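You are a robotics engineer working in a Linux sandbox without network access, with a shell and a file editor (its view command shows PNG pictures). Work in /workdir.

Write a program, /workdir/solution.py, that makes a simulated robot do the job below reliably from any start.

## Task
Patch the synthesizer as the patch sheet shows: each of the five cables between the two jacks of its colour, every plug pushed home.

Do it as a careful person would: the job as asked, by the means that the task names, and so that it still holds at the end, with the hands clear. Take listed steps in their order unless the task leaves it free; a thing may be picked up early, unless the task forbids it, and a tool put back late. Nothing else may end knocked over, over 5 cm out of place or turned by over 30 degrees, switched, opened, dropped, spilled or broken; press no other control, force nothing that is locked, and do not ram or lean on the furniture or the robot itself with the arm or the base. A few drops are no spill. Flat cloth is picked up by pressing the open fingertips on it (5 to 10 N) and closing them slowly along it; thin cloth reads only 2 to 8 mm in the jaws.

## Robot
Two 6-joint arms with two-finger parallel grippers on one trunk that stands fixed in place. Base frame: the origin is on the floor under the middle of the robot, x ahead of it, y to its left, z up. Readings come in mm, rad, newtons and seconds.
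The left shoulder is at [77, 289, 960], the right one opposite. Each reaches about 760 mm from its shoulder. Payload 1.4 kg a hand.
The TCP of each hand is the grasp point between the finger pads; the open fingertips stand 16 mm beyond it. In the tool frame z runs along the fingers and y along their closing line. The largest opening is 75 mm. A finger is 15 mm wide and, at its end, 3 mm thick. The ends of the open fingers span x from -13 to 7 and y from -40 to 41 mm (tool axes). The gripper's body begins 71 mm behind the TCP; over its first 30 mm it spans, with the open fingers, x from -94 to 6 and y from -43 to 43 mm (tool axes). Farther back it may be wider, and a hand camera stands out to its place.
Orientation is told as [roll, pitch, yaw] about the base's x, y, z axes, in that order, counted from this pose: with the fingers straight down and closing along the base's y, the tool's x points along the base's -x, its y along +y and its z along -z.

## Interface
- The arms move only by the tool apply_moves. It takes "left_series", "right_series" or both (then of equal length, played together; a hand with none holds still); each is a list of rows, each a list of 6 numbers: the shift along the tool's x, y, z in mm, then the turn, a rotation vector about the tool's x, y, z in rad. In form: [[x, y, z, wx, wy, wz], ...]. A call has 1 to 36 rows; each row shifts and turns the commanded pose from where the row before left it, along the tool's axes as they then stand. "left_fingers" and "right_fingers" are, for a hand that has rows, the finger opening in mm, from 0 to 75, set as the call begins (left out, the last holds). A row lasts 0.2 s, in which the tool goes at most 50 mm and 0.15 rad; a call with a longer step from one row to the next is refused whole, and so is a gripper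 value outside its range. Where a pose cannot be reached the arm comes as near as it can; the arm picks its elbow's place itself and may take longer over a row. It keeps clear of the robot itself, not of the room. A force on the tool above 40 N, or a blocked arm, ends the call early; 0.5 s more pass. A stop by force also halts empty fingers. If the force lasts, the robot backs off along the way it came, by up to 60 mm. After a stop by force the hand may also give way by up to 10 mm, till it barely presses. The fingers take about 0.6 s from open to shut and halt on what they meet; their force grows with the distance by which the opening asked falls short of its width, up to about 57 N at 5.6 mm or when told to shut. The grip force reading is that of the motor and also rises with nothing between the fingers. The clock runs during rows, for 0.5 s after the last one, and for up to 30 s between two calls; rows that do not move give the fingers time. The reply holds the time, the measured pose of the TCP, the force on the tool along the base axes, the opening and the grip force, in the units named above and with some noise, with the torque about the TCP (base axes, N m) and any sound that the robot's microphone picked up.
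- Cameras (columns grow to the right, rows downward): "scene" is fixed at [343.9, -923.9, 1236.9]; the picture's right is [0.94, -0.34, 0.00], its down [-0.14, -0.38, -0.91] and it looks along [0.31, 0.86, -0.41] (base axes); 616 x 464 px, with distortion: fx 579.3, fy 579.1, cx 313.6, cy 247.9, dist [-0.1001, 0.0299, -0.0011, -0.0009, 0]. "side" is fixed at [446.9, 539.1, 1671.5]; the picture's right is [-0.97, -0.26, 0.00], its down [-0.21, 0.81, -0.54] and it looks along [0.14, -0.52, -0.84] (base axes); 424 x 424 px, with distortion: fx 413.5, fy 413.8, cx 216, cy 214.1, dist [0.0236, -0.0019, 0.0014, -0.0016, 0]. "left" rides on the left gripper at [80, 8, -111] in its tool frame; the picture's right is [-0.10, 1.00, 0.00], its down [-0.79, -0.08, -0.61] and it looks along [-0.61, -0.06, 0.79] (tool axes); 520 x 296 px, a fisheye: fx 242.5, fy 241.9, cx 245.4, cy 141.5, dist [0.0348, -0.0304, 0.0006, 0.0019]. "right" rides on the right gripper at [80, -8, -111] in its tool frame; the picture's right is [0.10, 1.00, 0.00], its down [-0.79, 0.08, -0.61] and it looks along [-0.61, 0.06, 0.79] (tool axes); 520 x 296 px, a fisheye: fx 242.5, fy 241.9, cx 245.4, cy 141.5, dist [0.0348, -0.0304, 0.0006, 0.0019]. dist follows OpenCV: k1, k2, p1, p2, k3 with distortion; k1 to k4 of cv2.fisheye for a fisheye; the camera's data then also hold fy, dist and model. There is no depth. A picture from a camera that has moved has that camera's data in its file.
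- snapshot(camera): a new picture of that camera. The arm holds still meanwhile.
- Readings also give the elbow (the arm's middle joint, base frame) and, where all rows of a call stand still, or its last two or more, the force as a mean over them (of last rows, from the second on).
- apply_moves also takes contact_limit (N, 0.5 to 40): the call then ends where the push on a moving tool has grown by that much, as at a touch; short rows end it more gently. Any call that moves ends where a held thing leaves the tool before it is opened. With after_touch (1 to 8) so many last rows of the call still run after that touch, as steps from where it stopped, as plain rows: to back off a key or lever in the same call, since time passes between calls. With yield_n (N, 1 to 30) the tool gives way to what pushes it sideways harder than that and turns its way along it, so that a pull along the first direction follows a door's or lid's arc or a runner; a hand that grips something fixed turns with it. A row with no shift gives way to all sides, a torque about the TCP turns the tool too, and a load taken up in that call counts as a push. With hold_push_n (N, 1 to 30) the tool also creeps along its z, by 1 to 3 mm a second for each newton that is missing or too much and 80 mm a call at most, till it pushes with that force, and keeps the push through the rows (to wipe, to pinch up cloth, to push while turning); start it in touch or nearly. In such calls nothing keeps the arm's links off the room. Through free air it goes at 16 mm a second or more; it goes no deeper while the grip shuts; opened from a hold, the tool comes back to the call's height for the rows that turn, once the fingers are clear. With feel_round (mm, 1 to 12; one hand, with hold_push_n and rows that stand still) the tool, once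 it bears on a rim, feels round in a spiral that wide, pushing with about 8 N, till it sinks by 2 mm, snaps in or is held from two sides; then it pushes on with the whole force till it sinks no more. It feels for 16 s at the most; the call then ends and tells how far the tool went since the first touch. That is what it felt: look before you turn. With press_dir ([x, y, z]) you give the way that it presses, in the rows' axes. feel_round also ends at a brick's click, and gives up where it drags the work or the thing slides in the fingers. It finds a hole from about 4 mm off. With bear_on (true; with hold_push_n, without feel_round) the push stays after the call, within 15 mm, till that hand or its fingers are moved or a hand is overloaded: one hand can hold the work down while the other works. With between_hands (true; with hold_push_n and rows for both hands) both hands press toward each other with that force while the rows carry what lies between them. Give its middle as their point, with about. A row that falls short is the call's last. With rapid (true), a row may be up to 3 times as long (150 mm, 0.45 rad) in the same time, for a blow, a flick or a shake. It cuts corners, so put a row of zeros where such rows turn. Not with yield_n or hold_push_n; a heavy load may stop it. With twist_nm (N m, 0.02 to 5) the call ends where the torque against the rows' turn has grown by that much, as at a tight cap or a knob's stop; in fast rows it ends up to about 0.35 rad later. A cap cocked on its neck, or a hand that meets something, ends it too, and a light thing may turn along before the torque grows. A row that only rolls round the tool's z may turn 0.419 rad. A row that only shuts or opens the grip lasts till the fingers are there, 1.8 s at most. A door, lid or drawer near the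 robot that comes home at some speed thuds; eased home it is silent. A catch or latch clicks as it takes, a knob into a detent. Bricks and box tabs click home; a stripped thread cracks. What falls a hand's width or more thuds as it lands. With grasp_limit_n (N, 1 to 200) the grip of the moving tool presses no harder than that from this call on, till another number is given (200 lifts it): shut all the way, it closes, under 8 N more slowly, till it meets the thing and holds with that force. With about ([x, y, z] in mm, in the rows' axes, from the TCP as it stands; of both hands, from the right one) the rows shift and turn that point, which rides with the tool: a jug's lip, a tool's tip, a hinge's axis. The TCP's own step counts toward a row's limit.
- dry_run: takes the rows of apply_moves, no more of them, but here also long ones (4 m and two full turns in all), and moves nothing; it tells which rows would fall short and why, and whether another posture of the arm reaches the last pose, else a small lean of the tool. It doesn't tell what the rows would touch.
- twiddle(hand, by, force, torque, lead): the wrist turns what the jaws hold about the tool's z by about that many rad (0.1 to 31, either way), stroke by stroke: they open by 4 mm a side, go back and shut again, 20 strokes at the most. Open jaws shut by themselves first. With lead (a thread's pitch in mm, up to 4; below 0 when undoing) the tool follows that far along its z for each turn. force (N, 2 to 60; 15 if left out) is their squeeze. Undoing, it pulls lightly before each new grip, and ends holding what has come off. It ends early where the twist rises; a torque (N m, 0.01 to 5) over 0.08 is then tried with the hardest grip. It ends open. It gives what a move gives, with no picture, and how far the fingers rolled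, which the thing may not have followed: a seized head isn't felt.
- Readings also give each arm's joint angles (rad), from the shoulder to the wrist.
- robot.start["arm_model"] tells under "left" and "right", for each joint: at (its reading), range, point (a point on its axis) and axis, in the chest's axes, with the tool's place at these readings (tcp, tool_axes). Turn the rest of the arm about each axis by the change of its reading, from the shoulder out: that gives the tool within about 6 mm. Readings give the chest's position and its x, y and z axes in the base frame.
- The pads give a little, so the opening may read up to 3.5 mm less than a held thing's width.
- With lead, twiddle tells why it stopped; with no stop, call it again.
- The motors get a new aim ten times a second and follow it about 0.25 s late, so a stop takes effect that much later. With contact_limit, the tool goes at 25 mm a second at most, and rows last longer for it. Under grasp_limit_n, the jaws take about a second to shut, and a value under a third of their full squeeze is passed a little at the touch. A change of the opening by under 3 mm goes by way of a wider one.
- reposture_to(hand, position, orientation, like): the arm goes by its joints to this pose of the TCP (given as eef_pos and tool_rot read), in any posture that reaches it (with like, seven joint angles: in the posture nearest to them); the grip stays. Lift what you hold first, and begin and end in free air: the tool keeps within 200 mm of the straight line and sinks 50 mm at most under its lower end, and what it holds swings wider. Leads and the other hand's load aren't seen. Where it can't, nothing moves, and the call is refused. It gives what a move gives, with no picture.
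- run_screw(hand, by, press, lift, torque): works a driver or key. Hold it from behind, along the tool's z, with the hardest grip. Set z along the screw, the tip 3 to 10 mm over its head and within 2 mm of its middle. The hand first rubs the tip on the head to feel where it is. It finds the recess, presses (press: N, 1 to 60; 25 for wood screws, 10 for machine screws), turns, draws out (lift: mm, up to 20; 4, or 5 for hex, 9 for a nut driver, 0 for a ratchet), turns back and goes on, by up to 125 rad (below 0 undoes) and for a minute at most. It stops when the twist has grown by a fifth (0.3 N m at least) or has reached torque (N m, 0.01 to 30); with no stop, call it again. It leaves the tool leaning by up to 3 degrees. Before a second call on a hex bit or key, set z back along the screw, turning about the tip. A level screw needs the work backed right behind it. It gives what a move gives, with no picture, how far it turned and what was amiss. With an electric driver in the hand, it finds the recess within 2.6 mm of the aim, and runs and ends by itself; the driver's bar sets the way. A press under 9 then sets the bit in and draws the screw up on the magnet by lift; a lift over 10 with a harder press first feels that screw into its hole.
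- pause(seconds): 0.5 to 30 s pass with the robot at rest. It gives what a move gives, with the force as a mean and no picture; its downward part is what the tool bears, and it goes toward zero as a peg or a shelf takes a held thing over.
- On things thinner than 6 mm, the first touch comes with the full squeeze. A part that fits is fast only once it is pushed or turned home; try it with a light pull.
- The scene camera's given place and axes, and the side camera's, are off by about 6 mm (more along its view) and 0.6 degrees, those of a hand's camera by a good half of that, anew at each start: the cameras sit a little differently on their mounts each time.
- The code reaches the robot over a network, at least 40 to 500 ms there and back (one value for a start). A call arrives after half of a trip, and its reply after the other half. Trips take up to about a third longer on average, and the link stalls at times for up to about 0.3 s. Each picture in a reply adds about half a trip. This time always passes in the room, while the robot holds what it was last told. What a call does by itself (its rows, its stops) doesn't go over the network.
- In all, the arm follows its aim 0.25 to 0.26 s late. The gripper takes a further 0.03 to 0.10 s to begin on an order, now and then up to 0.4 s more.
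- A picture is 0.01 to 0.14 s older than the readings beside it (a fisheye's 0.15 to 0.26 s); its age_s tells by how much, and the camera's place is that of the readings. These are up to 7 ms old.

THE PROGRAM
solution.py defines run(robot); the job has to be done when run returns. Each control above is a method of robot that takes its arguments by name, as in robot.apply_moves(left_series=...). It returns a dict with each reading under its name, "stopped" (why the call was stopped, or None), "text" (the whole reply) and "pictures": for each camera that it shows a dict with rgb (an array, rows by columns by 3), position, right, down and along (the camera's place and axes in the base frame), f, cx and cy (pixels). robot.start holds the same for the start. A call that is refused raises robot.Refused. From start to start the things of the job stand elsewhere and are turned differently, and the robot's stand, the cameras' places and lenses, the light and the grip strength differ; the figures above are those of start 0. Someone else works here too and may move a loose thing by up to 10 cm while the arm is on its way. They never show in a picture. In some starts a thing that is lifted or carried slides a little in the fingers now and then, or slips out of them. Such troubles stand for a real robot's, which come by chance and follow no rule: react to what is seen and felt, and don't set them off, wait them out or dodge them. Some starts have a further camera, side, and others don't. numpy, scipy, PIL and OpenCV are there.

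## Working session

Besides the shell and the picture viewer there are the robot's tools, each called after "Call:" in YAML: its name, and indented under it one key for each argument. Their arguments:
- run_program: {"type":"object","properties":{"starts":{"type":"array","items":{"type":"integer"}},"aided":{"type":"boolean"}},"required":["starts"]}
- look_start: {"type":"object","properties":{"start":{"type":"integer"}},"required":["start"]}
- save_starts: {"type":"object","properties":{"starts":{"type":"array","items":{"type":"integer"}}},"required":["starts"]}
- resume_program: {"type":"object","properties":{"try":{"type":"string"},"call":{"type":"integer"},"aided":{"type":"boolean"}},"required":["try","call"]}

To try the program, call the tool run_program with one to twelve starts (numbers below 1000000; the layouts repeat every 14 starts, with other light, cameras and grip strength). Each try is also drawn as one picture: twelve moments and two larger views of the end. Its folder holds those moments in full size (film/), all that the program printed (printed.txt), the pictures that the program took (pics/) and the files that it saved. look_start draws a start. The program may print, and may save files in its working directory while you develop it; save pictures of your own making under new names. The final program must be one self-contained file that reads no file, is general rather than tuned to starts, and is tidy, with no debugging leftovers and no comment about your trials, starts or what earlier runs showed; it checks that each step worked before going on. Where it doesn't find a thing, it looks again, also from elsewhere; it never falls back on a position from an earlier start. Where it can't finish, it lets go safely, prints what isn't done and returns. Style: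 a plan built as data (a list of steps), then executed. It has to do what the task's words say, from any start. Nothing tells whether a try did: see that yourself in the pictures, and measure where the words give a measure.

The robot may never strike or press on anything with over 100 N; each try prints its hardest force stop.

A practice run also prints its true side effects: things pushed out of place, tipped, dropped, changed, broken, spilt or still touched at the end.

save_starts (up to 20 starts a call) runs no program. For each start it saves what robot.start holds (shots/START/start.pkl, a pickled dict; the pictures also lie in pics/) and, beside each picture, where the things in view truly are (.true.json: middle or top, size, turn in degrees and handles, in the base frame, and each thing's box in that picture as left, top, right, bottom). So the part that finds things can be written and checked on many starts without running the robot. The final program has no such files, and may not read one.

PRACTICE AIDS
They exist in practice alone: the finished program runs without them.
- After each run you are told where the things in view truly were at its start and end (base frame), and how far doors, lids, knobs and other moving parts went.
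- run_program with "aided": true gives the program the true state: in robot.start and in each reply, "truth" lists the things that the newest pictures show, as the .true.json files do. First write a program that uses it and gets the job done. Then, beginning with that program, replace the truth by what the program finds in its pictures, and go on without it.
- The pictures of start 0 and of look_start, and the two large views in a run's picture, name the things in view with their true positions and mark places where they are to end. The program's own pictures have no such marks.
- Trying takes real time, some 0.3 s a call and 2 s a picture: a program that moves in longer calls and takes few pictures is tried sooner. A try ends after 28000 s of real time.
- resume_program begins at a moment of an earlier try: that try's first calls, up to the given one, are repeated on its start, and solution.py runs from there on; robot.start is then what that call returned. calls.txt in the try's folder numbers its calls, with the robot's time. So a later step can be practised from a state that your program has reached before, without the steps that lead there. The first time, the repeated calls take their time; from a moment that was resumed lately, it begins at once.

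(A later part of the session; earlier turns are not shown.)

```bash
cd /workdir; wc -l src/* dev/*.py; cat src/a_geo.py src/b_cam.py src/c_arm.py
```

```text
   152 src/a_geo.py
   260 src/b_cam.py
   137 src/c_arm.py
   315 src/d_world.py
    47 src/e_sheet.py
   201 src/e_sight.py
   153 src/f_plan.py
   349 src/g_work.py
    60 src/z_run.py
   123 dev/base.py
    13 dev/build.py
    17 dev/colours.py
    11 dev/crop.py
    27 dev/devhooks.py
     9 dev/exp1.py
    43 dev/exp2.py
    74 dev/exp3.py
    48 dev/exp4.py
    36 dev/exp5.py
    26 dev/kin.py
     5 dev/lib.py
    41 dev/mock.py
    12 dev/mont.py
    28 dev/offline.py
    85 dev/reg.py
    16 dev/show.py
    12 dev/t1.py
     5 dev/t10.py
    13 dev/t11.py
     8 dev/t12.py
    13 dev/t13.py
    14 dev/t14.py
    13 dev/t15.py
    12 dev/t16.py
    12 dev/t2.py
    17 dev/t3.py
    17 dev/t4.py
    38 dev/t5.py
    27 dev/t6.py
    22 dev/t7.py
    21 dev/t8.py
    25 dev/t9.py
    47 dev/truth.py
  2604 total
"""Patch the synthesizer as its patch sheet shows.

Lengths are mm and angles rad, unless a name or comment says degrees. The panel frame has its origin on the
panel in the middle of the OUT row; x points to the knobs, y to the left, z up.
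"""
import functools
import heapq
import itertools
from collections import namedtuple

import cv2
import numpy as np
from scipy import ndimage
from scipy.optimize import least_squares
from scipy.spatial.distance import cdist
from scipy.spatial.transform import Rotation

HANDS = ("left", "right")
UP = np.array([0., 0., 1.])
DOWN_POSE = np.diag([-1., 1., -1.])
rad = np.radians


class Trouble(Exception):
    """A step did not work."""


# ---------------------------------------------------------------- geometry

def unit(v):
    v = np.asarray(v, float)
    return v / np.maximum(np.linalg.norm(v, axis=-1, keepdims=True), 1e-12)


def norm(v):
    return np.linalg.norm(v, axis=-1)


def rot(v):
    angle = np.sqrt(v[0] ** 2 + v[1] ** 2 + v[2] ** 2)
    if angle < 1e-12:
        return np.eye(3)
    k = np.array([[0, -v[2], v[1]], [v[2], 0, -v[0]], [-v[1], v[0], 0]]) / angle
    return np.eye(3) + np.sin(angle) * k + (1 - np.cos(angle)) * k @ k


def rotvec(R):
    return Rotation.from_matrix(R).as_rotvec()


def wrap(angle):
    return (angle + np.pi) % (2 * np.pi) - np.pi


def heading(angle):
    return np.array([np.cos(angle), np.sin(angle), 0.])


def azimuth(v):
    return np.arctan2(v[1], v[0])


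class Pose:
    """A rigid transform."""

    def __init__(self, p=(0, 0, 0), R=None):
        self.p = np.array(p, float)
        self.R = np.eye(3) if R is None else R

    def __matmul__(self, other):
        if isinstance(other, Pose):
            return Pose(self.p + self.R @ other.p, self.R @ other.R)
        return np.asarray(other, float) @ self.R.T + self.p

    def inv(self):
        return Pose(-self.p @ self.R, self.R.T)

    def shifted(self, by):
        return Pose(self.p + by, self.R)

    def nudged(self, d):
        """Shifted by d[:3] and turned about its own origin by d[3:], both in the parent's axes."""
        return Pose(self.p + d[:3], rot(d[3:]) @ self.R)

    def minus(self, other):
        return np.r_[self.p - other.p, rotvec(self.R @ other.R.T)]


def tool_axes(yaw, tilt):
    """Fingers closing level, turned to the heading yaw and tilted from straight down toward it."""
    return rot([0, 0, yaw]) @ rot([0, -tilt, 0]) @ DOWN_POSE


# ---------------------------------------------------------------- arm kinematics

SHOULDER = {"left": np.array([60., 300., 960.]), "right": np.array([60., -300., 960.])}
JOINT_RANGE = np.array([[-2.58, 2.58], [-1.535, 2.059], [0.035, 3.054],
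                        [-1.535, 1.535], [-1.535, 1.535], [-2.059, 2.059]])
UPPER_ARM, FOREARM, WRIST_LINK, WRIST_TO_TCP = 264., np.array([-60., 0., 245.]), 74., np.array([44., 0., 166.3])


def forward(hand, q):
    """The tool's pose, and the places of shoulder, elbow, wrist pitch joint and wrist centre."""
    A = rot([0, 0, q[0]])
    points = [SHOULDER[hand] + A @ [20, 0, 0]]
    for angle, link in zip(q[1:4], ([0, 0, UPPER_ARM], FOREARM, [0, 0, WRIST_LINK])):
        A = A @ rot([0, angle, 0])
        points.append(points[-1] + A @ link)
    A = A @ rot([-q[4], 0, 0]) @ rot([0, 0, q[5]])
    return Pose(points[-1] + A @ WRIST_TO_TCP, A), np.array(points)


def inverse(hand, pose):
    """Joint angles for a pose (None if too far) and the reach that is left over."""
    wrist = pose.p - pose.R @ WRIST_TO_TCP - SHOULDER[hand]
    swing = azimuth(wrist)
    out, side, z = heading(swing), heading(swing + np.pi / 2), pose.R[:, 2]
    link = unit(z - side * (z @ side))
    joint = wrist - WRIST_LINK * link
    r, h = joint @ out - 20, joint[2]
    span, a, b = np.hypot(r, h), UPPER_ARM, norm(FOREARM)
    if not 60 < span < a + b:
        return None, a + b - span
    lift = np.arctan2(r, h) - np.arccos((a * a + span * span - b * b) / (2 * a * span))
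    elbow = np.pi - np.arccos((a * a + b * b - span * span) / (2 * a * b)) + np.arctan2(-FOREARM[0], FOREARM[2])
    x0 = np.cross(side, link)
    roll = np.arctan2(pose.R[:, 0] @ np.cross(z, x0), pose.R[:, 0] @ x0)
    pitch = wrap(np.arctan2(link @ out, link[2]) - lift - elbow)
    return np.array([swing, lift, elbow, pitch, np.arcsin(np.clip(z @ side, -1, 1)), roll]), a + b - span


def within_range(q, margin):
    return q is not None and bool(np.all((q > JOINT_RANGE[:, 0] + margin) & (q < JOINT_RANGE[:, 1] - margin)))


# Sections of a finger: z, x from, x to, thickness (tool axes).
FINGER = ((16, -5, 6, 3), (-25, -43, 7, 14), (-52, -72, 7, 26), (-54, -94, 7, 28), (-70, -94, 7, 28))


def finger_corners(side, opening):
    return np.array([[[x, side * (opening / 2 + y), z] for x in (x0, x1) for y in (0, thick)]
                     for z, x0, x1, thick in FINGER], float)


def inside_hand(points, opening, margin):
    """Which points (tool frame) lie in the fingers or the gripper's body."""
    x, y, z = np.moveaxis(points, -1, 0)
    levels, backs, fronts, thick = np.array(FINGER[::-1], float).T
    inner = np.where(z > levels[0], opening / 2 - margin, -1)
    return ((z < levels[-1] + margin) & (z > -200) & (x < np.interp(z, levels, fronts) + margin)
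            & (x > np.interp(z, levels, backs) - 1.4 * margin)
            & (abs(y) > inner) & (abs(y) < opening / 2 + np.interp(z, levels, thick) + margin))

# ---------------------------------------------------------------- cameras

# Hue and its tolerance (degrees), and the least saturation, of each cable.
COLOURS = {"red": (0, 10, .45), "yellow": (47, 9, .53), "green": (131, 26, .28),
           "blue": (221, 16, .36), "purple": (281, 24, .28)}


class View:
    """A picture with its lens and its pose in the base frame (axes: right, down, along)."""

    def __init__(self, name, data):
        self.name, self.rgb = name, np.ascontiguousarray(data["rgb"])
        u, _, vt = np.linalg.svd(np.array([data["right"], data["down"], data["along"]], float).T)
        self.given = self.pose = Pose(data["position"], u @ vt)
        self.f = np.array([data["f"], data.get("fy", data["f"])], float)
        self.c = np.array([data["cx"], data["cy"]], float)
        self.k = np.r_[np.array(data.get("dist", []), float), np.zeros(5)]
        self.fisheye = data.get("model") == "fisheye"
        self.size = np.array(self.rgb.shape[1::-1])
        self.colours, self.doubt = {}, 2.5
        self.clear = np.ones(self.rgb.shape[:2], np.uint8)
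        if self.fisheye:
            pixels = np.stack(np.meshgrid(*map(np.arange, self.size)), -1)
            self.clear[norm((pixels - self.c) / self.f) > 1.07] = 0

    def colour(self, name):
        """How clearly each pixel has this cable's colour, from 0 to 1."""
        if name not in self.colours:
            hue, tolerance, least = COLOURS[name]
            smooth = cv2.GaussianBlur(self.rgb.astype(np.float32) / 255, (0, 0), 0.6)
            h, s, v = cv2.split(cv2.cvtColor(smooth, cv2.COLOR_RGB2HSV))
            off = abs((h - hue + 180) % 360 - 180) / tolerance
            self.colours[name] = (np.clip(2.5 - 2 * off, 0, 1) * np.clip(.5 + (s - least) / .16, 0, 1)
                                  * np.clip(s * v / .04 - .7, 0, 1))
        return self.colours[name]

    def cable_pixels(self):
        return (sum(self.colour(name) for name in COLOURS) > .4).astype(np.uint8)

    def lens(self, q):
        k = self.k
        if self.fisheye:
            r = np.hypot(q[..., 0], q[..., 1])
            t = np.arctan2(r, q[..., 2])
            s = np.minimum(t * t, 2.)
            scale = t * (1 + s * (k[0] + s * (k[1] + s * (k[2] + s * k[3])))) / np.maximum(r, 1e-9)
            return q[..., :2] * scale[..., None] * self.f + self.c
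        depth = np.maximum(q[..., 2], 1e-3)
        x, y = q[..., 0] / depth, q[..., 1] / depth
        s = np.minimum(x * x + y * y, 1.2)
        m = 1 + s * (k[0] + s * (k[1] + s * k[4]))
        return np.stack([x * m + 2 * k[2] * x * y + k[3] * (s + 2 * x * x),
                         y * m + k[2] * (s + 2 * y * y) + 2 * k[3] * x * y], -1) * self.f + self.c

    def project(self, points, pose=None):
        return self.lens((pose or self.pose).inv() @ points)

    def rays(self, pixels):
        pixels = np.asarray(pixels, float)
        n = (pixels - self.c) / self.f
        for _ in range(10):
            if self.fisheye:
                t = norm(n)[..., None]
                q = np.concatenate([n * np.sinc(t / np.pi), np.cos(t)], -1)
            else:
                q = np.concatenate([n, np.ones_like(n[..., :1])], -1)
            n = n + (pixels - self.lens(q)) / self.f
        return unit(q) @ self.pose.R.T

    def on_level(self, pixels, z):
        rays = self.rays(pixels)
        return self.pose.p + rays * ((z - self.pose.p[2]) / np.minimum(rays[..., 2], -1e-3))[..., None]

    def sample(self, image, pixels):
        """The image's values at these pixels, zero outside it."""
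        shape = pixels.shape[:-1]
        uv = np.clip(pixels, -99, 9999).astype(np.float32).reshape(-1, shape[-1], 2)
        return cv2.remap(image, uv[..., 0], uv[..., 1], cv2.INTER_LINEAR).reshape(shape + image.shape[2:])

    def hide(self, points, margin):
        """Mark what lies behind the hull of these points as not to be used."""
        local = self.pose.inv() @ np.reshape(points, (-1, 3))
        local = local[local[:, 2] > 0.15 * norm(local)]
        if len(local) > 2:
            hull = cv2.convexHull(np.round(np.clip(self.lens(local), -3000, 3000)).astype(np.int32))
            cv2.fillConvexPoly(self.clear, hull, 0)
            cv2.polylines(self.clear, [hull], True, 0, 2 * margin + 1)

    def hide_hand(self, tool, opening, margin):
        for side in (-1, 1):
            corners = finger_corners(side, opening)
            for i in range(len(corners) - 1):
                self.hide(tool @ corners[i:i + 2], margin)
        self.hide(tool @ list(itertools.product((-94, 7), (-64, 0, 64), (-60, -100))), margin)


def pose_jacobian(view, pose, points):
    """Pixels of the points and their derivatives by Pose.nudged."""
    pixels = view.project(points, pose)
    steps = np.diag([.01, .01, .01, 1e-5, 1e-5, 1e-5])
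    return pixels, np.stack([(view.project(points, pose.nudged(s)) - pixels) / s.sum() for s in steps], -1)


# ---------------------------------------------------------------- the synthesizer's panel

PITCH, COLUMNS, ROW_X = 48., 6, {"OUT": 0., "IN": -46.}
JACKS = list(itertools.product(ROW_X, range(COLUMNS)))
PANEL_HEIGHT = 51.5
STRIP = (-25., 16., 156.)
FACE_X, FACE_Y, FACE_RES = (-72., 42.), (-162., 162.), 0.5


def jack_place(jack):
    row, column = jack
    return np.array([ROW_X[row], PITCH * ((COLUMNS - 1) / 2 - column), 0.])


def plane_grid(x_range, y_range, res, z=0.):
    x, y = np.meshgrid(np.arange(*x_range, res) + res / 2, np.arange(*y_range, res) + res / 2, indexing="ij")
    return np.stack([x, y, np.full_like(x, z)], -1)


def masked_correlation(image, seen, patch, least=0.5):
    """Normalised correlation of a patch with an image of which only some pixels count."""
    def slide(a, b):
        return cv2.matchTemplate(a.astype(np.float32), b.astype(np.float32), cv2.TM_CCORR)
    ones, patch = np.ones_like(patch), patch - patch.mean()
    image = (image - (image * seen).sum() / max(seen.sum(), 1)) * seen
    n = np.maximum(slide(seen, ones), 1)
    si, sp = slide(image, ones), slide(seen, patch)
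    spread_i = np.maximum(slide(image * image, ones) - si * si / n, 0) + 1e-4 * n
    spread_p = np.maximum(slide(seen, patch * patch) - sp * sp / n, 0) + 2e-3 * n
    score = (slide(image, patch) - si * sp / n) / np.sqrt(spread_i * spread_p)
    return np.where(n > least * patch.size, score, -1), n / patch.size


def peak(score):
    """The highest score with its place to a fraction of a cell; None if it lies on the border."""
    i, j = np.unravel_index(score.argmax(), score.shape)
    if not (0 < i < score.shape[0] - 1 and 0 < j < score.shape[1] - 1) or score[i - 1:i + 2, j - 1:j + 2].min() < -.9:
        return None
    s = score[i - 1:i + 2, j - 1:j + 2].astype(float)
    slope = np.array([s[2, 1] - s[0, 1], s[1, 2] - s[1, 0]]) / 2
    cross = (s[2, 2] + s[0, 0] - s[0, 2] - s[2, 0]) / 4
    curve = np.array([[s[2, 1] + s[0, 1] - 2 * s[1, 1], cross], [cross, s[1, 2] + s[1, 0] - 2 * s[1, 1]]])
    return s[1, 1], np.array([i, j]) + np.clip(-np.linalg.solve(curve - 1e-6 * np.eye(2), slope), -1, 1)


class Face:
    """The panel's printed face: drawn from its measures at first, then learnt from pictures."""

    def __init__(self):
        grid = plane_grid(FACE_X, FACE_Y, FACE_RES)
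        x, y = grid[..., 0], grid[..., 1]
        self.look = np.where((x > STRIP[0]) & (x < STRIP[1]) & (abs(y) < STRIP[2]), .9, .2).astype(np.float32)
        self.patches = []
        for row, column in JACKS:
            jack = jack_place((row, column))
            r = norm(grid - jack)
            self.look[r < 5.2] = .58
            self.look[r < 2.1] = .05
            self.look[(abs(x - jack[0] + 14.5) < 3.5) & (abs(y - jack[1]) < 15)] = .55
            self.patches.append((jack + [6, 0, 0], 14, 14) if row == "OUT" else (jack, 9, 14))
        self.total, self.weight = 1e-3 * self.look, np.full_like(self.look, 1e-3)
        self.learnt = False

    @staticmethod
    def rectified(view, pose, margin, res):
        """The picture's brightness on the panel's plane, and where that is free of hands and cables."""
        grid = plane_grid((FACE_X[0] - margin, FACE_X[1] + margin), (FACE_Y[0] - margin, FACE_Y[1] + margin), res)
        pixels = view.project(grid, pose)
        free = view.clear * (cv2.dilate(view.cable_pixels(), np.ones((3, 3))) == 0)
        grey = view.rgb.astype(np.float32).mean(-1) / 255
        return view.sample(grey, pixels), (view.sample(free.astype(np.float32), pixels) > .99).astype(np.float32)

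    def search(self, view, pose, margin, turns, scales, res=2.):
        """The best match of the whole face when the camera is shifted, turned and scaled about the panel."""
        patch = cv2.resize(self.look, None, fx=FACE_RES / res, fy=FACE_RES / res, interpolation=cv2.INTER_AREA)
        best = (-1, pose)
        for turn, scale in itertools.product(turns, scales):
            tried = Pose(R=rot([0, 0, turn])) @ Pose(pose.p * scale, pose.R)
            score, share = masked_correlation(*self.rectified(view, tried, margin, res), patch, 0.4)
            score = score * share ** 0.25
            i, j = np.unravel_index(score.argmax(), score.shape)
            if score[i, j] > best[0]:
                best = (score[i, j], tried.shifted([margin - i * res, margin - j * res, 0]))
        return best

    def matches(self, view, pose, margin, res):
        """Points of the face and the pixels at which their surroundings are found."""
        grey, seen = self.rectified(view, pose, margin, res)
        look = cv2.resize(self.look, None, fx=FACE_RES / res, fy=FACE_RES / res, interpolation=cv2.INTER_AREA)
        look = cv2.GaussianBlur(look, (0, 0), 0.7 / res)
        m, points, found = round(2 * margin / res), [], []
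        for centre, half_x, half_y in self.patches:
            i0, i1 = (round((centre[0] + s * half_x - FACE_X[0]) / res) for s in (-1, 1))
            j0, j1 = (round((centre[1] + s * half_y - FACE_Y[0]) / res) for s in (-1, 1))
            window = np.s_[i0:i1 + m, j0:j1 + m]
            best = peak(masked_correlation(grey[window], seen[window], look[i0:i1, j0:j1], 0.6)[0])
            if best and best[0] > 0.6:
                points.append(centre)
                found.append(centre + np.r_[best[1] * res - margin, 0])
        return np.reshape(points, (-1, 3)), view.project(np.reshape(found, (-1, 3)), pose)

    def register(self, view, guess, spread, margins=(12, 6, 3, 3)):
        """The camera's pose in the panel frame, its information matrix and the points that agree; or None."""
        prior = np.diag(np.repeat(spread, 3) ** -2.)
        pose, rng = guess, np.random.default_rng(0)
        for margin in margins:
            points, found = self.matches(view, pose, margin, 1. if margin > 4 else FACE_RES)
            if len(points) < 4:
                return None
            pixels, J = pose_jacobian(view, pose, points)

            def step(weights):
                info = np.einsum("n,nki,nkj->ij", weights, J, J)
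                pull = np.einsum("n,nki,nk->i", weights, J, found - pixels) - prior @ pose.minus(guess)
                return np.linalg.solve(info + prior, pull), info

            def agreement(d, tolerance):
                return 1 / (1 + (norm(found - pixels - J @ d) / tolerance) ** 2) ** 2

            tolerance = max(0.9, margin / 4)
            trials = [step(10. * (rng.permutation(len(points)) < 3))[0] for _ in range(60)]
            d = max(trials, key=lambda t: agreement(t, tolerance).sum())
            for _ in range(5):
                d, info = step(10 * agreement(d, tolerance))
                pose = pose.nudged(d)
                pixels, J = pose_jacobian(view, pose, points)
                d = np.zeros(6)
        good = points[norm(found - pixels) < 0.9]
        return (pose, info, good) if len(good) >= max(5, 0.5 * len(points)) else None

    def learn(self, view, pose):
        """Take over the labels from a registered picture, the more the finer it shows them."""
        grey, seen = self.rectified(view, pose, 0, FACE_RES)
        grid = plane_grid(FACE_X, FACE_Y, FACE_RES)
        x = grid[..., 0]
        levels = []
        for rows in (((x > 8) & (x < 13)) | (abs(x + 7.5) < 1), (abs(x + 33) < 4) | (abs(x - 22) < 2)):
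            counted = seen * rows * (abs(grid[..., 1]) < 150)
            share = ndimage.gaussian_filter1d(counted.sum(0), 20) + 1e-6
            levels.append(ndimage.gaussian_filter1d((grey * counted).sum(0), 20) / share)
            seen = seen * (share > 2)
        light, dark = levels
        grey = .2 + .7 * (grey - dark) / np.maximum(light - dark, .05)
        weight = seen * (light - dark > .1) * (pose.p[2] / norm(grid - pose.p) ** 2 * 250) ** 4
        self.total, self.weight = self.total + weight * np.clip(grey, 0, 1.1), self.weight + weight
        self.look = (self.total / self.weight).astype(np.float32)
        if not self.learnt:
            self.learnt = True
            for column in range(COLUMNS):
                y = jack_place(("OUT", column))[1]
                self.patches += [(np.array([x, y + side * 11, 0]), half, 12)
                                 for x, half in ((-19, 11), (-61, 8)) for side in (-1, 1)]
                self.patches.append((np.array([24, y, 0]), 13, 20))
            self.patches += [(np.array([0, 146, 0]), 9, 14), (np.array([-46, 144, 0]), 8, 12),
                             (np.array([12, -150, 0]), 10, 10), (np.array([-22, -150, 0]), 10, 10)]


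# ---------------------------------------------------------------- arms

# What is unknown about an arm: six joint offsets, the camera's seat (six numbers), the sag of three joints.
ARM_SPREAD = np.r_[[rad(2.8)] * 6, [2.5] * 3, [rad(.35)] * 3, [rad(.7)] * 3]
PLAY = np.diag([.8] * 3 + [rad(.25)] * 3) ** 2
STIFFNESS = 1000 * np.array([250., 400., 250., 14., 17., 17.])  # of the joints, in N mm a rad
STILL = [0.] * 6


def tool_reading(reply, hand):
    turn = Rotation.from_euler("xyz", reply[hand + "_tool_rot"]).as_matrix()
    return Pose(reply[hand + "_eef_pos"], turn @ DOWN_POSE)


def sagged(q, errors):
    """The true joint angles behind the read ones."""
    lean = np.sin(np.cumsum(q[1:4]))
    load = np.array([lean @ [1, .7, .3], lean @ [0, .7, .3], lean[2]])
    return q + errors[:6] + np.r_[0, errors[12:15] * load, 0, 0]


def between(a, b, step=35., turn=0.11):
    """Poses from a (left out) straight to b."""
    d = b.minus(a)
    n = max(1, int(np.ceil(max(norm(d[:3]) / step, norm(d[3:]) / turn))))
    return [a.nudged(d * (i + 1) / n) for i in range(n)]


class Arm:
    """One arm, moved in true poses: its joint errors are learnt from where its camera sees the panel."""

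    def __init__(self, robot, hand):
        self.robot, self.hand = robot, hand
        self.errors, self.sightings, self.heard = np.zeros(len(ARM_SPREAD)), [], ""
        self.read(robot.start)
        self.command = self.reading
        self.lens = View(hand, robot.start["pictures"][hand])
        self.mount = self.reading.inv() @ self.lens.given

    def read(self, reply):
        hand = self.hand
        j, mirror = reply[hand + "_joint angles"], -1 if hand == "left" else 1
        self.q = np.array([mirror * j[0], j[1], j[3], j[4], mirror * (np.pi / 2 - j[5]), mirror * j[6]])
        self.reading = tool_reading(reply, hand)
        self.force = np.array(reply[hand + "_ft_force"], float)  # DEV
        self.opening = reply[hand + "_gripper_width"]

    def true_pose(self, q, reading, errors):
        return forward(self.hand, sagged(q, errors))[0] @ forward(self.hand, q)[0].inv() @ reading

    @property
    def pose(self):
        return self.true_pose(self.q, self.reading, self.errors)

    @property
    def aim(self):
        """The true pose that the present command stands for."""
        return self.true_pose(self.q, self.command, self.errors)

    @property
    def camera(self):
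        """The camera's pose in the tool frame."""
        return self.mount.nudged(self.errors[6:12])

    def joints(self, pose, spare=3., margin=0.03):
        """The joint readings that put the tool at this true pose; None where it is out of reach."""
        true, left_over = inverse(self.hand, pose)
        if true is None or left_over < spare:
            return None
        q = 2 * true - sagged(true, self.errors)
        q += true - sagged(q, self.errors)
        return q if within_range(q, margin) and q[2] > 0.24 + 3 * margin else None

    def misfit(self, errors, panel):
        """How far the registered pictures disagree with these errors, in units of their uncertainty."""
        camera = self.mount.nudged(errors[6:12])
        return np.concatenate([errors / ARM_SPREAD] + [
            weight @ (panel.inv() @ self.true_pose(q, reading, errors) @ camera).minus(seen)
            for q, reading, seen, weight in self.sightings])

    def add_sighting(self, seen, info):
        weight = np.linalg.cholesky(np.linalg.inv(np.linalg.inv(info + 1e-4 * np.eye(6)) + PLAY)).T
        self.sightings = self.sightings[:6] + self.sightings[6:][-14:] + [(self.q, self.reading, seen, weight)]

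    def play(self, poses, fingers=None, rest=1):
        """Go through these true poses, a row each, and stand still for some more."""
        rows, at = [], self.command
        for pose in poses:
            q = self.joints(pose, 0, 0)
            if q is None:
                raise Trouble(f"the {self.hand} arm cannot reach its way")
            for target in between(at, forward(self.hand, q)[0], 48, 0.145):
                rows.append([float(v) for v in np.r_[(target.p - at.p) @ at.R, rotvec(at.R.T @ target.R)]])
                at = target
        rows += [STILL] * rest
        grip = {} if fingers is None else {self.hand + "_fingers": float(fingers)}
        for first in range(0, len(rows), 36):
            try:
                reply = self.robot.apply_moves(**{self.hand + "_series": rows[first:first + 36]}, **grip)
            except self.robot.Refused as refusal:
                raise Trouble(f"a move was refused: {refusal}")
            self.read(reply)
            self.heard += " ".join(line for line in reply["text"].splitlines() if line.startswith("heard"))
            log(f"  {self.hand} t={reply['t']} rows={len(rows)} at={self.pose.p} err={self.reading.p - at.p} F={self.force} w={self.opening} {grip} {reply['stopped']}")  # DEV
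            if reply["stopped"] or "out of reach" in reply["text"]:
                self.command = self.reading
                raise Trouble(f"the {self.hand} arm was stopped: {reply['stopped'] or 'out of reach'}")
        self.command = at

    def line(self, target, step=35., **options):
        self.play(between(self.aim, target, step), **options)

    def grip(self, opening):
        self.play([], fingers=opening, rest=5)

    def approach(self, target, way, tolerance):
        """Come to a pose, always along the same way, till it is met. Gives the shift that the command needs."""
        trim = np.zeros(3)
        for _ in range(3):
            lead_in = between(self.aim, target.shifted(trim + 12 * way), 15)
            self.play(lead_in + [target.shifted(trim + d * way) for d in (8, 5, 2, 0)], rest=2)
            error = target.p - self.pose.p
            if norm(error - way * (error @ way)) < tolerance:
                break
            trim += .8 * error
        return trim

    def pressing(self, pose, point, force):
        """The pose to command so that the soft joints, at this pose, press a point of the tool straight down."""
        q = inverse(self.hand, pose)[0]
        if q is None:
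            raise Trouble(f"the {self.hand} arm cannot reach its way")
        heights = [(forward(self.hand, q + d)[0] @ point)[2] for d in np.vstack([np.zeros(6), 1e-4 * np.eye(6)])]
        bend = -force * (np.array(heights[1:]) - heights[0]) / 1e-4 / STIFFNESS
        poses = (forward(self.hand, q + share * bend)[0] for share in (1, .7, .4))
        return next((bent for bent in poses if self.joints(bent, 0, 0) is not None), pose)
```

```bash
cd /workdir; cat src/d_world.py src/e_sheet.py
```

```text
# ---------------------------------------------------------------- the room

PIN, BODY, RELIEF = 14., 24., 10.
MIDDLE, PLUG_LENGTH = PIN + BODY / 2, PIN + BODY + RELIEF
PLUG_RADIUS, PIN_RADIUS, CABLE_RADIUS = 6., 1.75, 2.
HOME = -13.5  # the height of a pin's tip over the panel when it is pushed home

# Boxes in the panel frame; then the robot's own trunk in the base frame.
CASE = np.array([[-75., -172., -PANEL_HEIGHT], [79., 172., 3.]])
KNOBS = np.array([[42., -132., 0.], [68., 132., 17.]])
BEYOND_MAT = np.array([[[270., -600., -60.], [600., 600., 200.]], [[120., 420., -60.], [600., 700., 50.]],
                       [[120., -700., -60.], [600., -420., 50.]]])
TRUNK = np.array([[[-150., -432., 795.], [172., 432., 860.]], [[10., 255., 860.], [110., 345., 1000.]],
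                  [[10., -345., 860.], [110., -255., 1000.]]])


def box_distance(points, box):
    off = np.maximum(box[0] - points, points - box[1])
    return norm(np.maximum(off, 0)) + np.minimum(off.max(-1), 0)


def box_crossed(box, start, ends):
    """Whether the line from the start to each end passes through the box."""
    way = ends - start
    crossings = (box[:, None] - start) / np.where(abs(way) < 1e-9, 1e-9, way)
    enter, leave = crossings.min(0).max(-1), crossings.max(0).min(-1)
    return (enter < leave) & (enter < 1) & (leave > 0)


def seated_box(jack):
    return jack_place(jack) + np.array([[-6.5, -6.5, 0], [6.5, 6.5, BODY + RELIEF / 2]])


@functools.lru_cache(maxsize=200)
def hand_shape(hand, opening):
    """Points that span the hand (tool frame), their radii, and which of them are fingertips."""
    fingers = np.concatenate([finger_corners(side, opening) for side in (-1, 1)], 1)
    fingers = np.concatenate([fingers, np.linspace(fingers[0], fingers[1], 5)[1:-1], fingers[1:3].mean(0)[None]])
    fingers = fingers.reshape(-1, 3)
    body = list(itertools.product((-94, -44, 6), (-43, 0, 43), (-71, -101)))
    stick = np.linspace([80, 8 if hand == "left" else -8, -121], [0, 0, -121], 5)
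    wrist = [[-44, 0, z] for z in (-130, -165, -200)]
    points = np.concatenate([fingers, body, stick, wrist])
    radii = np.r_[np.zeros(len(fingers) + len(body)), 15, [6] * 4, 30, 34, 38]
    return points, radii, points[:, 2] > -30


def arm_shape(arm, q, opening):
    """Balls that cover the whole arm in the base frame, from the shoulder out."""
    tool, joints = forward(arm.hand, sagged(q, arm.errors))
    points, radii, _ = hand_shape(arm.hand, round(opening))
    links = np.concatenate([np.linspace(a, b, 6) for a, b in zip(joints[:-1], joints[1:])])
    return np.concatenate([links, tool @ points]), np.r_[[42] * len(links), radii + 4]


def in_open_view(lens, pixels, margin):
    """Whether these pixels of a hand's camera lie inside its picture and clear of its own narrow fingers."""
    u, v = pixels[..., 0] - lens.c[0], pixels[..., 1] - lens.c[1]
    inside = (v > margin - lens.c[1]) & (np.hypot(u, v) < lens.f[0] - margin) & (v < lens.c[1] - margin)
    return inside & (v < -32 - margin + np.maximum(abs(u) - 30, 0) * 1.2)


class Bench:
    """What is known about the workplace, and the means to look and to travel in it."""

    def __init__(self, robot):
        self.robot = robot
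        self.arms = {hand: Arm(robot, hand) for hand in HANDS}
        self.fixed = [name for name in robot.start["pictures"] if name not in HANDS]
        self.face = Face()
        self.panel = None
        self.seated = {}  # the colour in each jack that holds a plug
        self.holder = None  # the arm that holds a plug

    def other(self, arm):
        return self.arms[HANDS[arm.hand == "left"]]

    @property
    def mat(self):
        return self.panel.p[2] - PANEL_HEIGHT

    # -- looking

    def picture(self, name):
        """A new picture, a hand's posed by its arm."""
        view = View(name, self.robot.snapshot(camera=name)["pictures"][name])
        if name in HANDS:
            view.pose = self.arms[name].pose @ self.arms[name].camera
        for arm in self.arms.values():
            view.hide_hand(arm.pose, arm.opening, 6 if arm.hand == name else 4)
        dump(view, self)  # DEV
        return view

    def search_panel(self, view):
        """Look for the panel all over the picture: its pose in the base frame, or None."""
        middle = Pose([480, 0, SHOULDER["left"][2] - 170])
        turns = rad(np.arange(-90, 91, 5))
        _, pose = self.face.search(view, middle.inv() @ view.pose, 320, turns, (.84, .92, 1, 1.09, 1.2), 4.)
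        _, pose = self.face.search(view, pose, 30, rad(np.arange(-4, 5, 2)), (.96, 1, 1.04))
        found = self.face.register(view, pose, (25, .02 if view.name in self.fixed else .1))
        log("search", view.name, found and len(found[2]))  # DEV
        if found is None or len(found[2]) < 8:
            return None
        panel = view.pose @ found[0].inv()
        return Pose(panel.p, rot([0, 0, azimuth(panel.R[:, 0])]))

    def find_panel(self):
        for name in self.fixed + list(HANDS):
            self.panel = self.search_panel(self.picture(name))
            if self.panel:
                return
        raise Trouble("the synthesizer is not in sight")

    def look(self, arm):
        """A hand's picture, posed by the panel if that is in view."""
        view = self.picture(arm.hand)
        guess = self.panel.inv() @ view.pose
        if len(arm.sightings) < 3:
            _, guess = self.face.search(view, guess, 60, rad(np.arange(-12, 13, 3)), (.9, 1, 1.1))
            found = self.face.register(view, guess, (15, .1), (16, 10, 6, 3, 3))
        else:
            found = self.face.register(view, guess, (3, .02))
        log("look", arm.hand, found and (len(found[2]), (self.panel @ found[0]).minus(view.pose) * [1, 1, 1, 57.3, 57.3, 57.3]))  # DEV
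        if found:
            seen, info, points = found
            view.pose, view.doubt = self.panel @ seen, max(.6, 12 / (len(points) + 3))
            if len(points) >= (30 if self.face.learnt else 10) and not self.seated and not self.holder:
                self.face.learn(view, seen)
            if len(points) >= 10:
                arm.add_sighting(seen, info)
                arm.errors = ARM_SPREAD * least_squares(
                    lambda z: arm.misfit(z * ARM_SPREAD, self.panel), arm.errors / ARM_SPREAD,
                    loss="soft_l1", f_scale=2, max_nfev=4).x
        return view

    def settle_frames(self):
        """Fit the panel's place together with both arms' errors."""
        arms, first, n = list(self.arms.values()), self.panel, len(ARM_SPREAD)

        def panel_of(z):
            return first.nudged(np.r_[15 * z[:3], 0, 0, .03 * z[3]])

        def misfit(z):
            return np.concatenate([z[:4]] + [arm.misfit(z[4 + i * n:4 + (i + 1) * n] * ARM_SPREAD, panel_of(z))
                                             for i, arm in enumerate(arms)])

        start = np.concatenate([np.zeros(4)] + [arm.errors / ARM_SPREAD for arm in arms])
        z = least_squares(misfit, start, loss="soft_l1", f_scale=2, max_nfev=8).x
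        self.panel = panel_of(z)
        for i, arm in enumerate(arms):
            arm.errors = z[4 + i * n:4 + (i + 1) * n] * ARM_SPREAD
            log("errors", arm.hand, np.degrees(arm.errors[:6]), arm.errors[6:9], np.degrees(arm.errors[9:]))  # DEV
        log("panel", self.panel.p, np.degrees(azimuth(self.panel.R[:, 0])), "rms", np.std(misfit(z)))  # DEV

    # -- room to move

    def clearance(self, arm, pose, opening):
        """How far the fingertips stay from the things on the table, and the rest of the hand from the table too."""
        points, radii, tips = hand_shape(arm.hand, round(opening))
        local = self.panel.inv() @ pose @ points
        boxes = np.array([CASE, KNOBS, *BEYOND_MAT, *map(seated_box, self.seated)])
        gap = box_distance(local[:, None], boxes.swapaxes(0, 1)).min(1)
        return gap[tips].min(), (np.minimum(gap, local[:, 2] + PANEL_HEIGHT) - radii)[~tips].min()

    def off_trunk(self, arm, q, opening):
        balls, radii = (part[9:] for part in arm_shape(arm, q, opening))
        return (box_distance(balls[:, None], TRUNK.swapaxes(0, 1)).min(1) - radii).min()

    def off_other_arm(self, arm, q, opening):
        other = self.other(arm)
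        (mine, r), (theirs, s) = arm_shape(arm, q, opening), arm_shape(other, other.q, other.opening)
        return (cdist(mine, theirs) - r[:, None] - s).min()

    def can_take(self, arm, pose, opening, spare=3., margin=.03):
        """Whether the arm reaches this pose clear of the trunk."""
        q = arm.joints(pose, spare, margin)
        return q is not None and self.off_trunk(arm, q, opening) > 4

    def raised(self, arm, pose, height, opening):
        """A pose so much higher, pitched up or drawn in as far as the arm needs it."""
        outward = heading(azimuth(pose.p - SHOULDER[arm.hand]))
        for pitch, back in itertools.product((0, .15, .3, .5, .8), (0, 30, -30, 60, 100)):
            tried = Pose(pose.p + height * UP - back * outward, rot(pitch * np.cross(outward, UP)) @ pose.R)
            if self.can_take(arm, tried, opening):
                return tried
        return pose

    def route(self, arm, target, opening, load=None):
        """Poses that lead to the target clear of everything: straight, else by the joints, else over the top."""
        start = arm.aim
        tangle = CASE + [[-15, -15, 0], [15, 15, 65 if self.seated else 15]]

        def by_joints(a, b):
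            qa, qb = (inverse(arm.hand, pose)[0] for pose in (a, b))
            if qa is None or qb is None:
                return between(a, b)
            n = int(max(abs(qb - qa).max() / .08, len(between(a, b))))
            return [forward(arm.hand, q)[0] for q in np.linspace(qa, qb, n + 2)[1:]]

        def gap(pose):
            points = self.panel.inv() @ pose @ np.array([[0, 0, 16], [80, 0, -121], [0, 0, 16] if load is None else load])
            return np.array([min(*self.clearance(arm, pose, opening), points[:, 2].min() + PANEL_HEIGHT),
                             box_distance(points, tangle).min() + 15])

        def allowed(path):
            for pose in path:
                q = arm.joints(pose, 0.5, 0.01)
                if q is None or self.off_trunk(arm, q, opening) < 0 or self.off_other_arm(arm, q, opening) < 12:
                    return False
                need = np.min([[25, 25]] + [g - 2 + .35 * norm(pose.p - p) for p, g in ends], 0)
                if np.any(gap(pose) < need):
                    return False
            return True

        ends = [(pose.p, gap(pose)) for pose in (start, target)]
        for rise, fall in sorted(itertools.product((0, 50, 100, 160), repeat=2), key=sum):
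            a = self.raised(arm, start, rise, opening) if rise else start
            b = self.raised(arm, target, fall, opening) if fall else target
            for middle in (between, by_joints):
                path = (between(start, a) if rise else []) + middle(a, b) + (between(b, target) if fall else [])
                if allowed(path):
                    return path
        return None

    def travel(self, arm, target, fingers=None, load=None):
        path = self.route(arm, target, arm.opening if fingers is None else fingers, load)
        if path is None:
            raise Trouble(f"the {arm.hand} arm finds no free way")
        arm.play(path, fingers, rest=2)
        lag = arm.reading.minus(arm.command)
        if not self.holder and (norm(lag[:3]) > 8 or norm(lag[3:]) > .05):
            arm.command = arm.reading

    def park(self, arm):
        side = 1 if arm.hand == "left" else -1
        place = Pose([320, side * 460, self.panel.p[2] + 190], tool_axes(side * .4, 0))
        if norm(arm.pose.p - place.p) > 40:
            self.travel(arm, place)

    # -- places to look from

    def viewpoints(self, arm, spot, worth):
        """Poses of this arm that show a spot, the best first.

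        worth(eyes, jacks) rates the camera's places, given how many jacks each has in view.
        """
        outward, options = azimuth(spot - SHOULDER[arm.hand]), []
        places = np.array(list(itertools.product(range(-210, 121, 30), range(-210, 211, 30), (60, 100, 140))), float)
        places += [spot[0], spot[1], self.panel.p[2]]
        over_case = box_distance(self.panel.inv() @ places * [1, 1, 0], CASE) < 40
        places = places[~over_case | (places[:, 2] > self.panel.p[2] + 80)]
        jacks, start = self.panel @ [jack_place(jack) for jack in JACKS], self.panel.inv() @ spot
        screens = [CASE - [[0, 0, 0], [0, 0, 4]]] + [seated_box(jack) for jack in self.seated]
        screens = [box for box in screens if box_distance(start, box) > 0]
        for yaw, tilt in itertools.product(outward + rad(np.arange(-75, 76, 15)), rad([-15, 0, 15, 30, 45])):
            axes = tool_axes(yaw, tilt)
            eyes, turn = places + axes @ arm.camera.p, axes @ arm.camera.R
            seen = in_open_view(arm.lens, arm.lens.lens((spot - eyes) @ turn), 35)
            tools, eyes = places[seen], eyes[seen]
            shown = in_open_view(arm.lens, arm.lens.lens((jacks - eyes[:, None]) @ turn), 15).sum(1)
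            screened = sum(box_crossed(box, start, self.panel.inv() @ eyes) for box in screens)
            values = worth(eyes, shown) * .2 ** screened
            options += [(values[i], Pose(tools[i], axes)) for i in np.flatnonzero(values > 0)]
        for value, pose in sorted(options, key=lambda option: -option[0]):
            if self.can_take(arm, pose, 10, 10, .1) and min(self.clearance(arm, pose, 10)) > 35:
                yield value, pose

    def view_from_best(self, arms, spot, worth):
        """Take one of these arms to the best place to look at the spot from, and look."""
        options = heapq.merge(*[zip(self.viewpoints(arm, spot, worth), itertools.repeat(arm)) for arm in arms],
                              key=lambda option: -option[0][0])
        tries = 0
        for (_, pose), arm in options:
            if not self.holder:
                self.park(self.other(arm))
            elif inside_hand(self.holder.pose.inv() @ np.linspace(spot, pose @ arm.camera.p, 60), 12, 2).any():
                continue
            if self.off_other_arm(arm, arm.joints(pose), 10) > 25:
                path = self.route(arm, pose, 10)
                if path:
                    arm.play(path, 0 if arm.opening > 12 else None, rest=2)
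                    return self.look(arm)
                tries += 1
                if tries > 8:
                    break
        return None

    def calibrate(self, arm):
        """Show the panel to the hand's camera from postures that differ as much as they can."""
        jacks, options, visited = self.panel @ [jack_place(jack) for jack in JACKS], [], []
        for x, y, z, yaw, tilt in itertools.product(
                (-130, -80, -30, 20), range(-180, 181, 60), (85, 120), range(-80, 81, 40), (-5, 15, 35, 55)):
            pose = self.panel @ Pose([x, y, z], tool_axes(rad(yaw), rad(tilt)))
            camera = pose @ arm.camera
            shown = in_open_view(arm.lens, arm.lens.project(jacks, camera), 22)
            fineness = (shown * (camera.p[2] - jacks[:, 2]) / norm(jacks - camera.p) ** 2).sum()
            if (shown.sum() >= 9 and fineness > .018 and self.can_take(arm, pose, 12, 15, .15)
                    and min(self.clearance(arm, pose, 12)) > 45):
                options.append((pose, arm.joints(pose), shown.sum(), fineness))
        self.park(self.other(arm))
        while options and len(arm.sightings) < 4 and len(visited) < 8:
            if arm.sightings:
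                options.sort(key=lambda o: min(norm(o[1] - q) for q in visited) * (o[2] * o[3]) ** .5)
            else:
                options.sort(key=lambda o: o[2] + 60 * o[3])
            pose, q, *_ = options.pop()
            path = self.route(arm, pose, 12)
            if path:
                visited.append(q)
                arm.play(path, 0, rest=2)
                self.look(arm)
        if len(arm.sightings) < 3:
            raise Trouble(f"the {arm.hand} camera cannot make out the panel")

# ---------------------------------------------------------------- the patch sheet

# The corners of the panel's dark face, as the sheet draws it (panel frame).
DRAWN_FACE = np.float32([[76, 160], [76, -160], [-72, -160], [-72, 160]])


def dark_outlines(view):
    """The outlines of dark shapes, alone and in close pairs."""
    grey = cv2.GaussianBlur(view.rgb.max(-1), (0, 0), 0.7)
    for level in range(50, 170, 15):
        dark = cv2.morphologyEx((grey < level).astype(np.uint8), cv2.MORPH_OPEN, np.ones((3, 3)))
        shapes = [c[:, 0] for c in cv2.findContours(dark, cv2.RETR_LIST, cv2.CHAIN_APPROX_SIMPLE)[0]
                  if 250 < cv2.contourArea(c) < dark.size / 5]
        yield from shapes
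        for a, b in itertools.combinations(shapes, 2):
            if norm(a.mean(0) - b.mean(0)) < norm(np.ptp(a, axis=0)):
                yield np.vstack([a, b])


def read_drawing(view):
    """The two jacks of each colour in the sheet's drawing of the panel; None unless it reads clearly."""
    disc = np.array([[0, 0], [1.5, 0], [-1.5, 0], [0, 1.5], [0, -1.5]])
    dots = np.array([jack_place(jack)[:2] + disc for jack in JACKS])
    best = (.3, None)
    for outline in dark_outlines(view):
        rays = view.rays(cv2.convexHull(outline)[:, 0])
        axes = plug_pose(view.pose.p, unit(rays.mean(0))).R
        flat = np.float32(500 * (rays @ axes)[:, :2] / (rays @ axes)[:, 2:])
        hull = cv2.convexHull(flat)
        rough = cv2.approxPolyDP(hull, .015 * cv2.arcLength(hull, True), True)[:, 0]
        if len(rough) < 4:
            continue
        corners = max(map(np.array, itertools.combinations(rough, 4)), key=cv2.contourArea)
        if cv2.contourArea(corners) < .85 * cv2.contourArea(hull):
            continue
        for turn in range(4):
            warp = cv2.getPerspectiveTransform(DRAWN_FACE, np.roll(corners, turn, 0))
            places = cv2.perspectiveTransform(dots, warp) / 500
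            pixels = view.project(view.pose.p + np.dstack([places, np.ones(dots.shape[:2])]) @ axes.T)
            shown = {colour: view.sample(view.colour(colour), pixels).mean(1) for colour in COLOURS}
            ranks = {colour: np.argsort(-values) for colour, values in shown.items()}
            margin = min(shown[colour][rank[1]] - shown[colour][rank[2]] for colour, rank in ranks.items())
            if margin > best[0] and len({i for rank in ranks.values() for i in rank[:2]}) == 2 * len(COLOURS):
                best = (margin, {colour: [JACKS[i] for i in sorted(rank[:2])] for colour, rank in ranks.items()})
    log("sheet", view.name, best)  # DEV
    return best[1]
```

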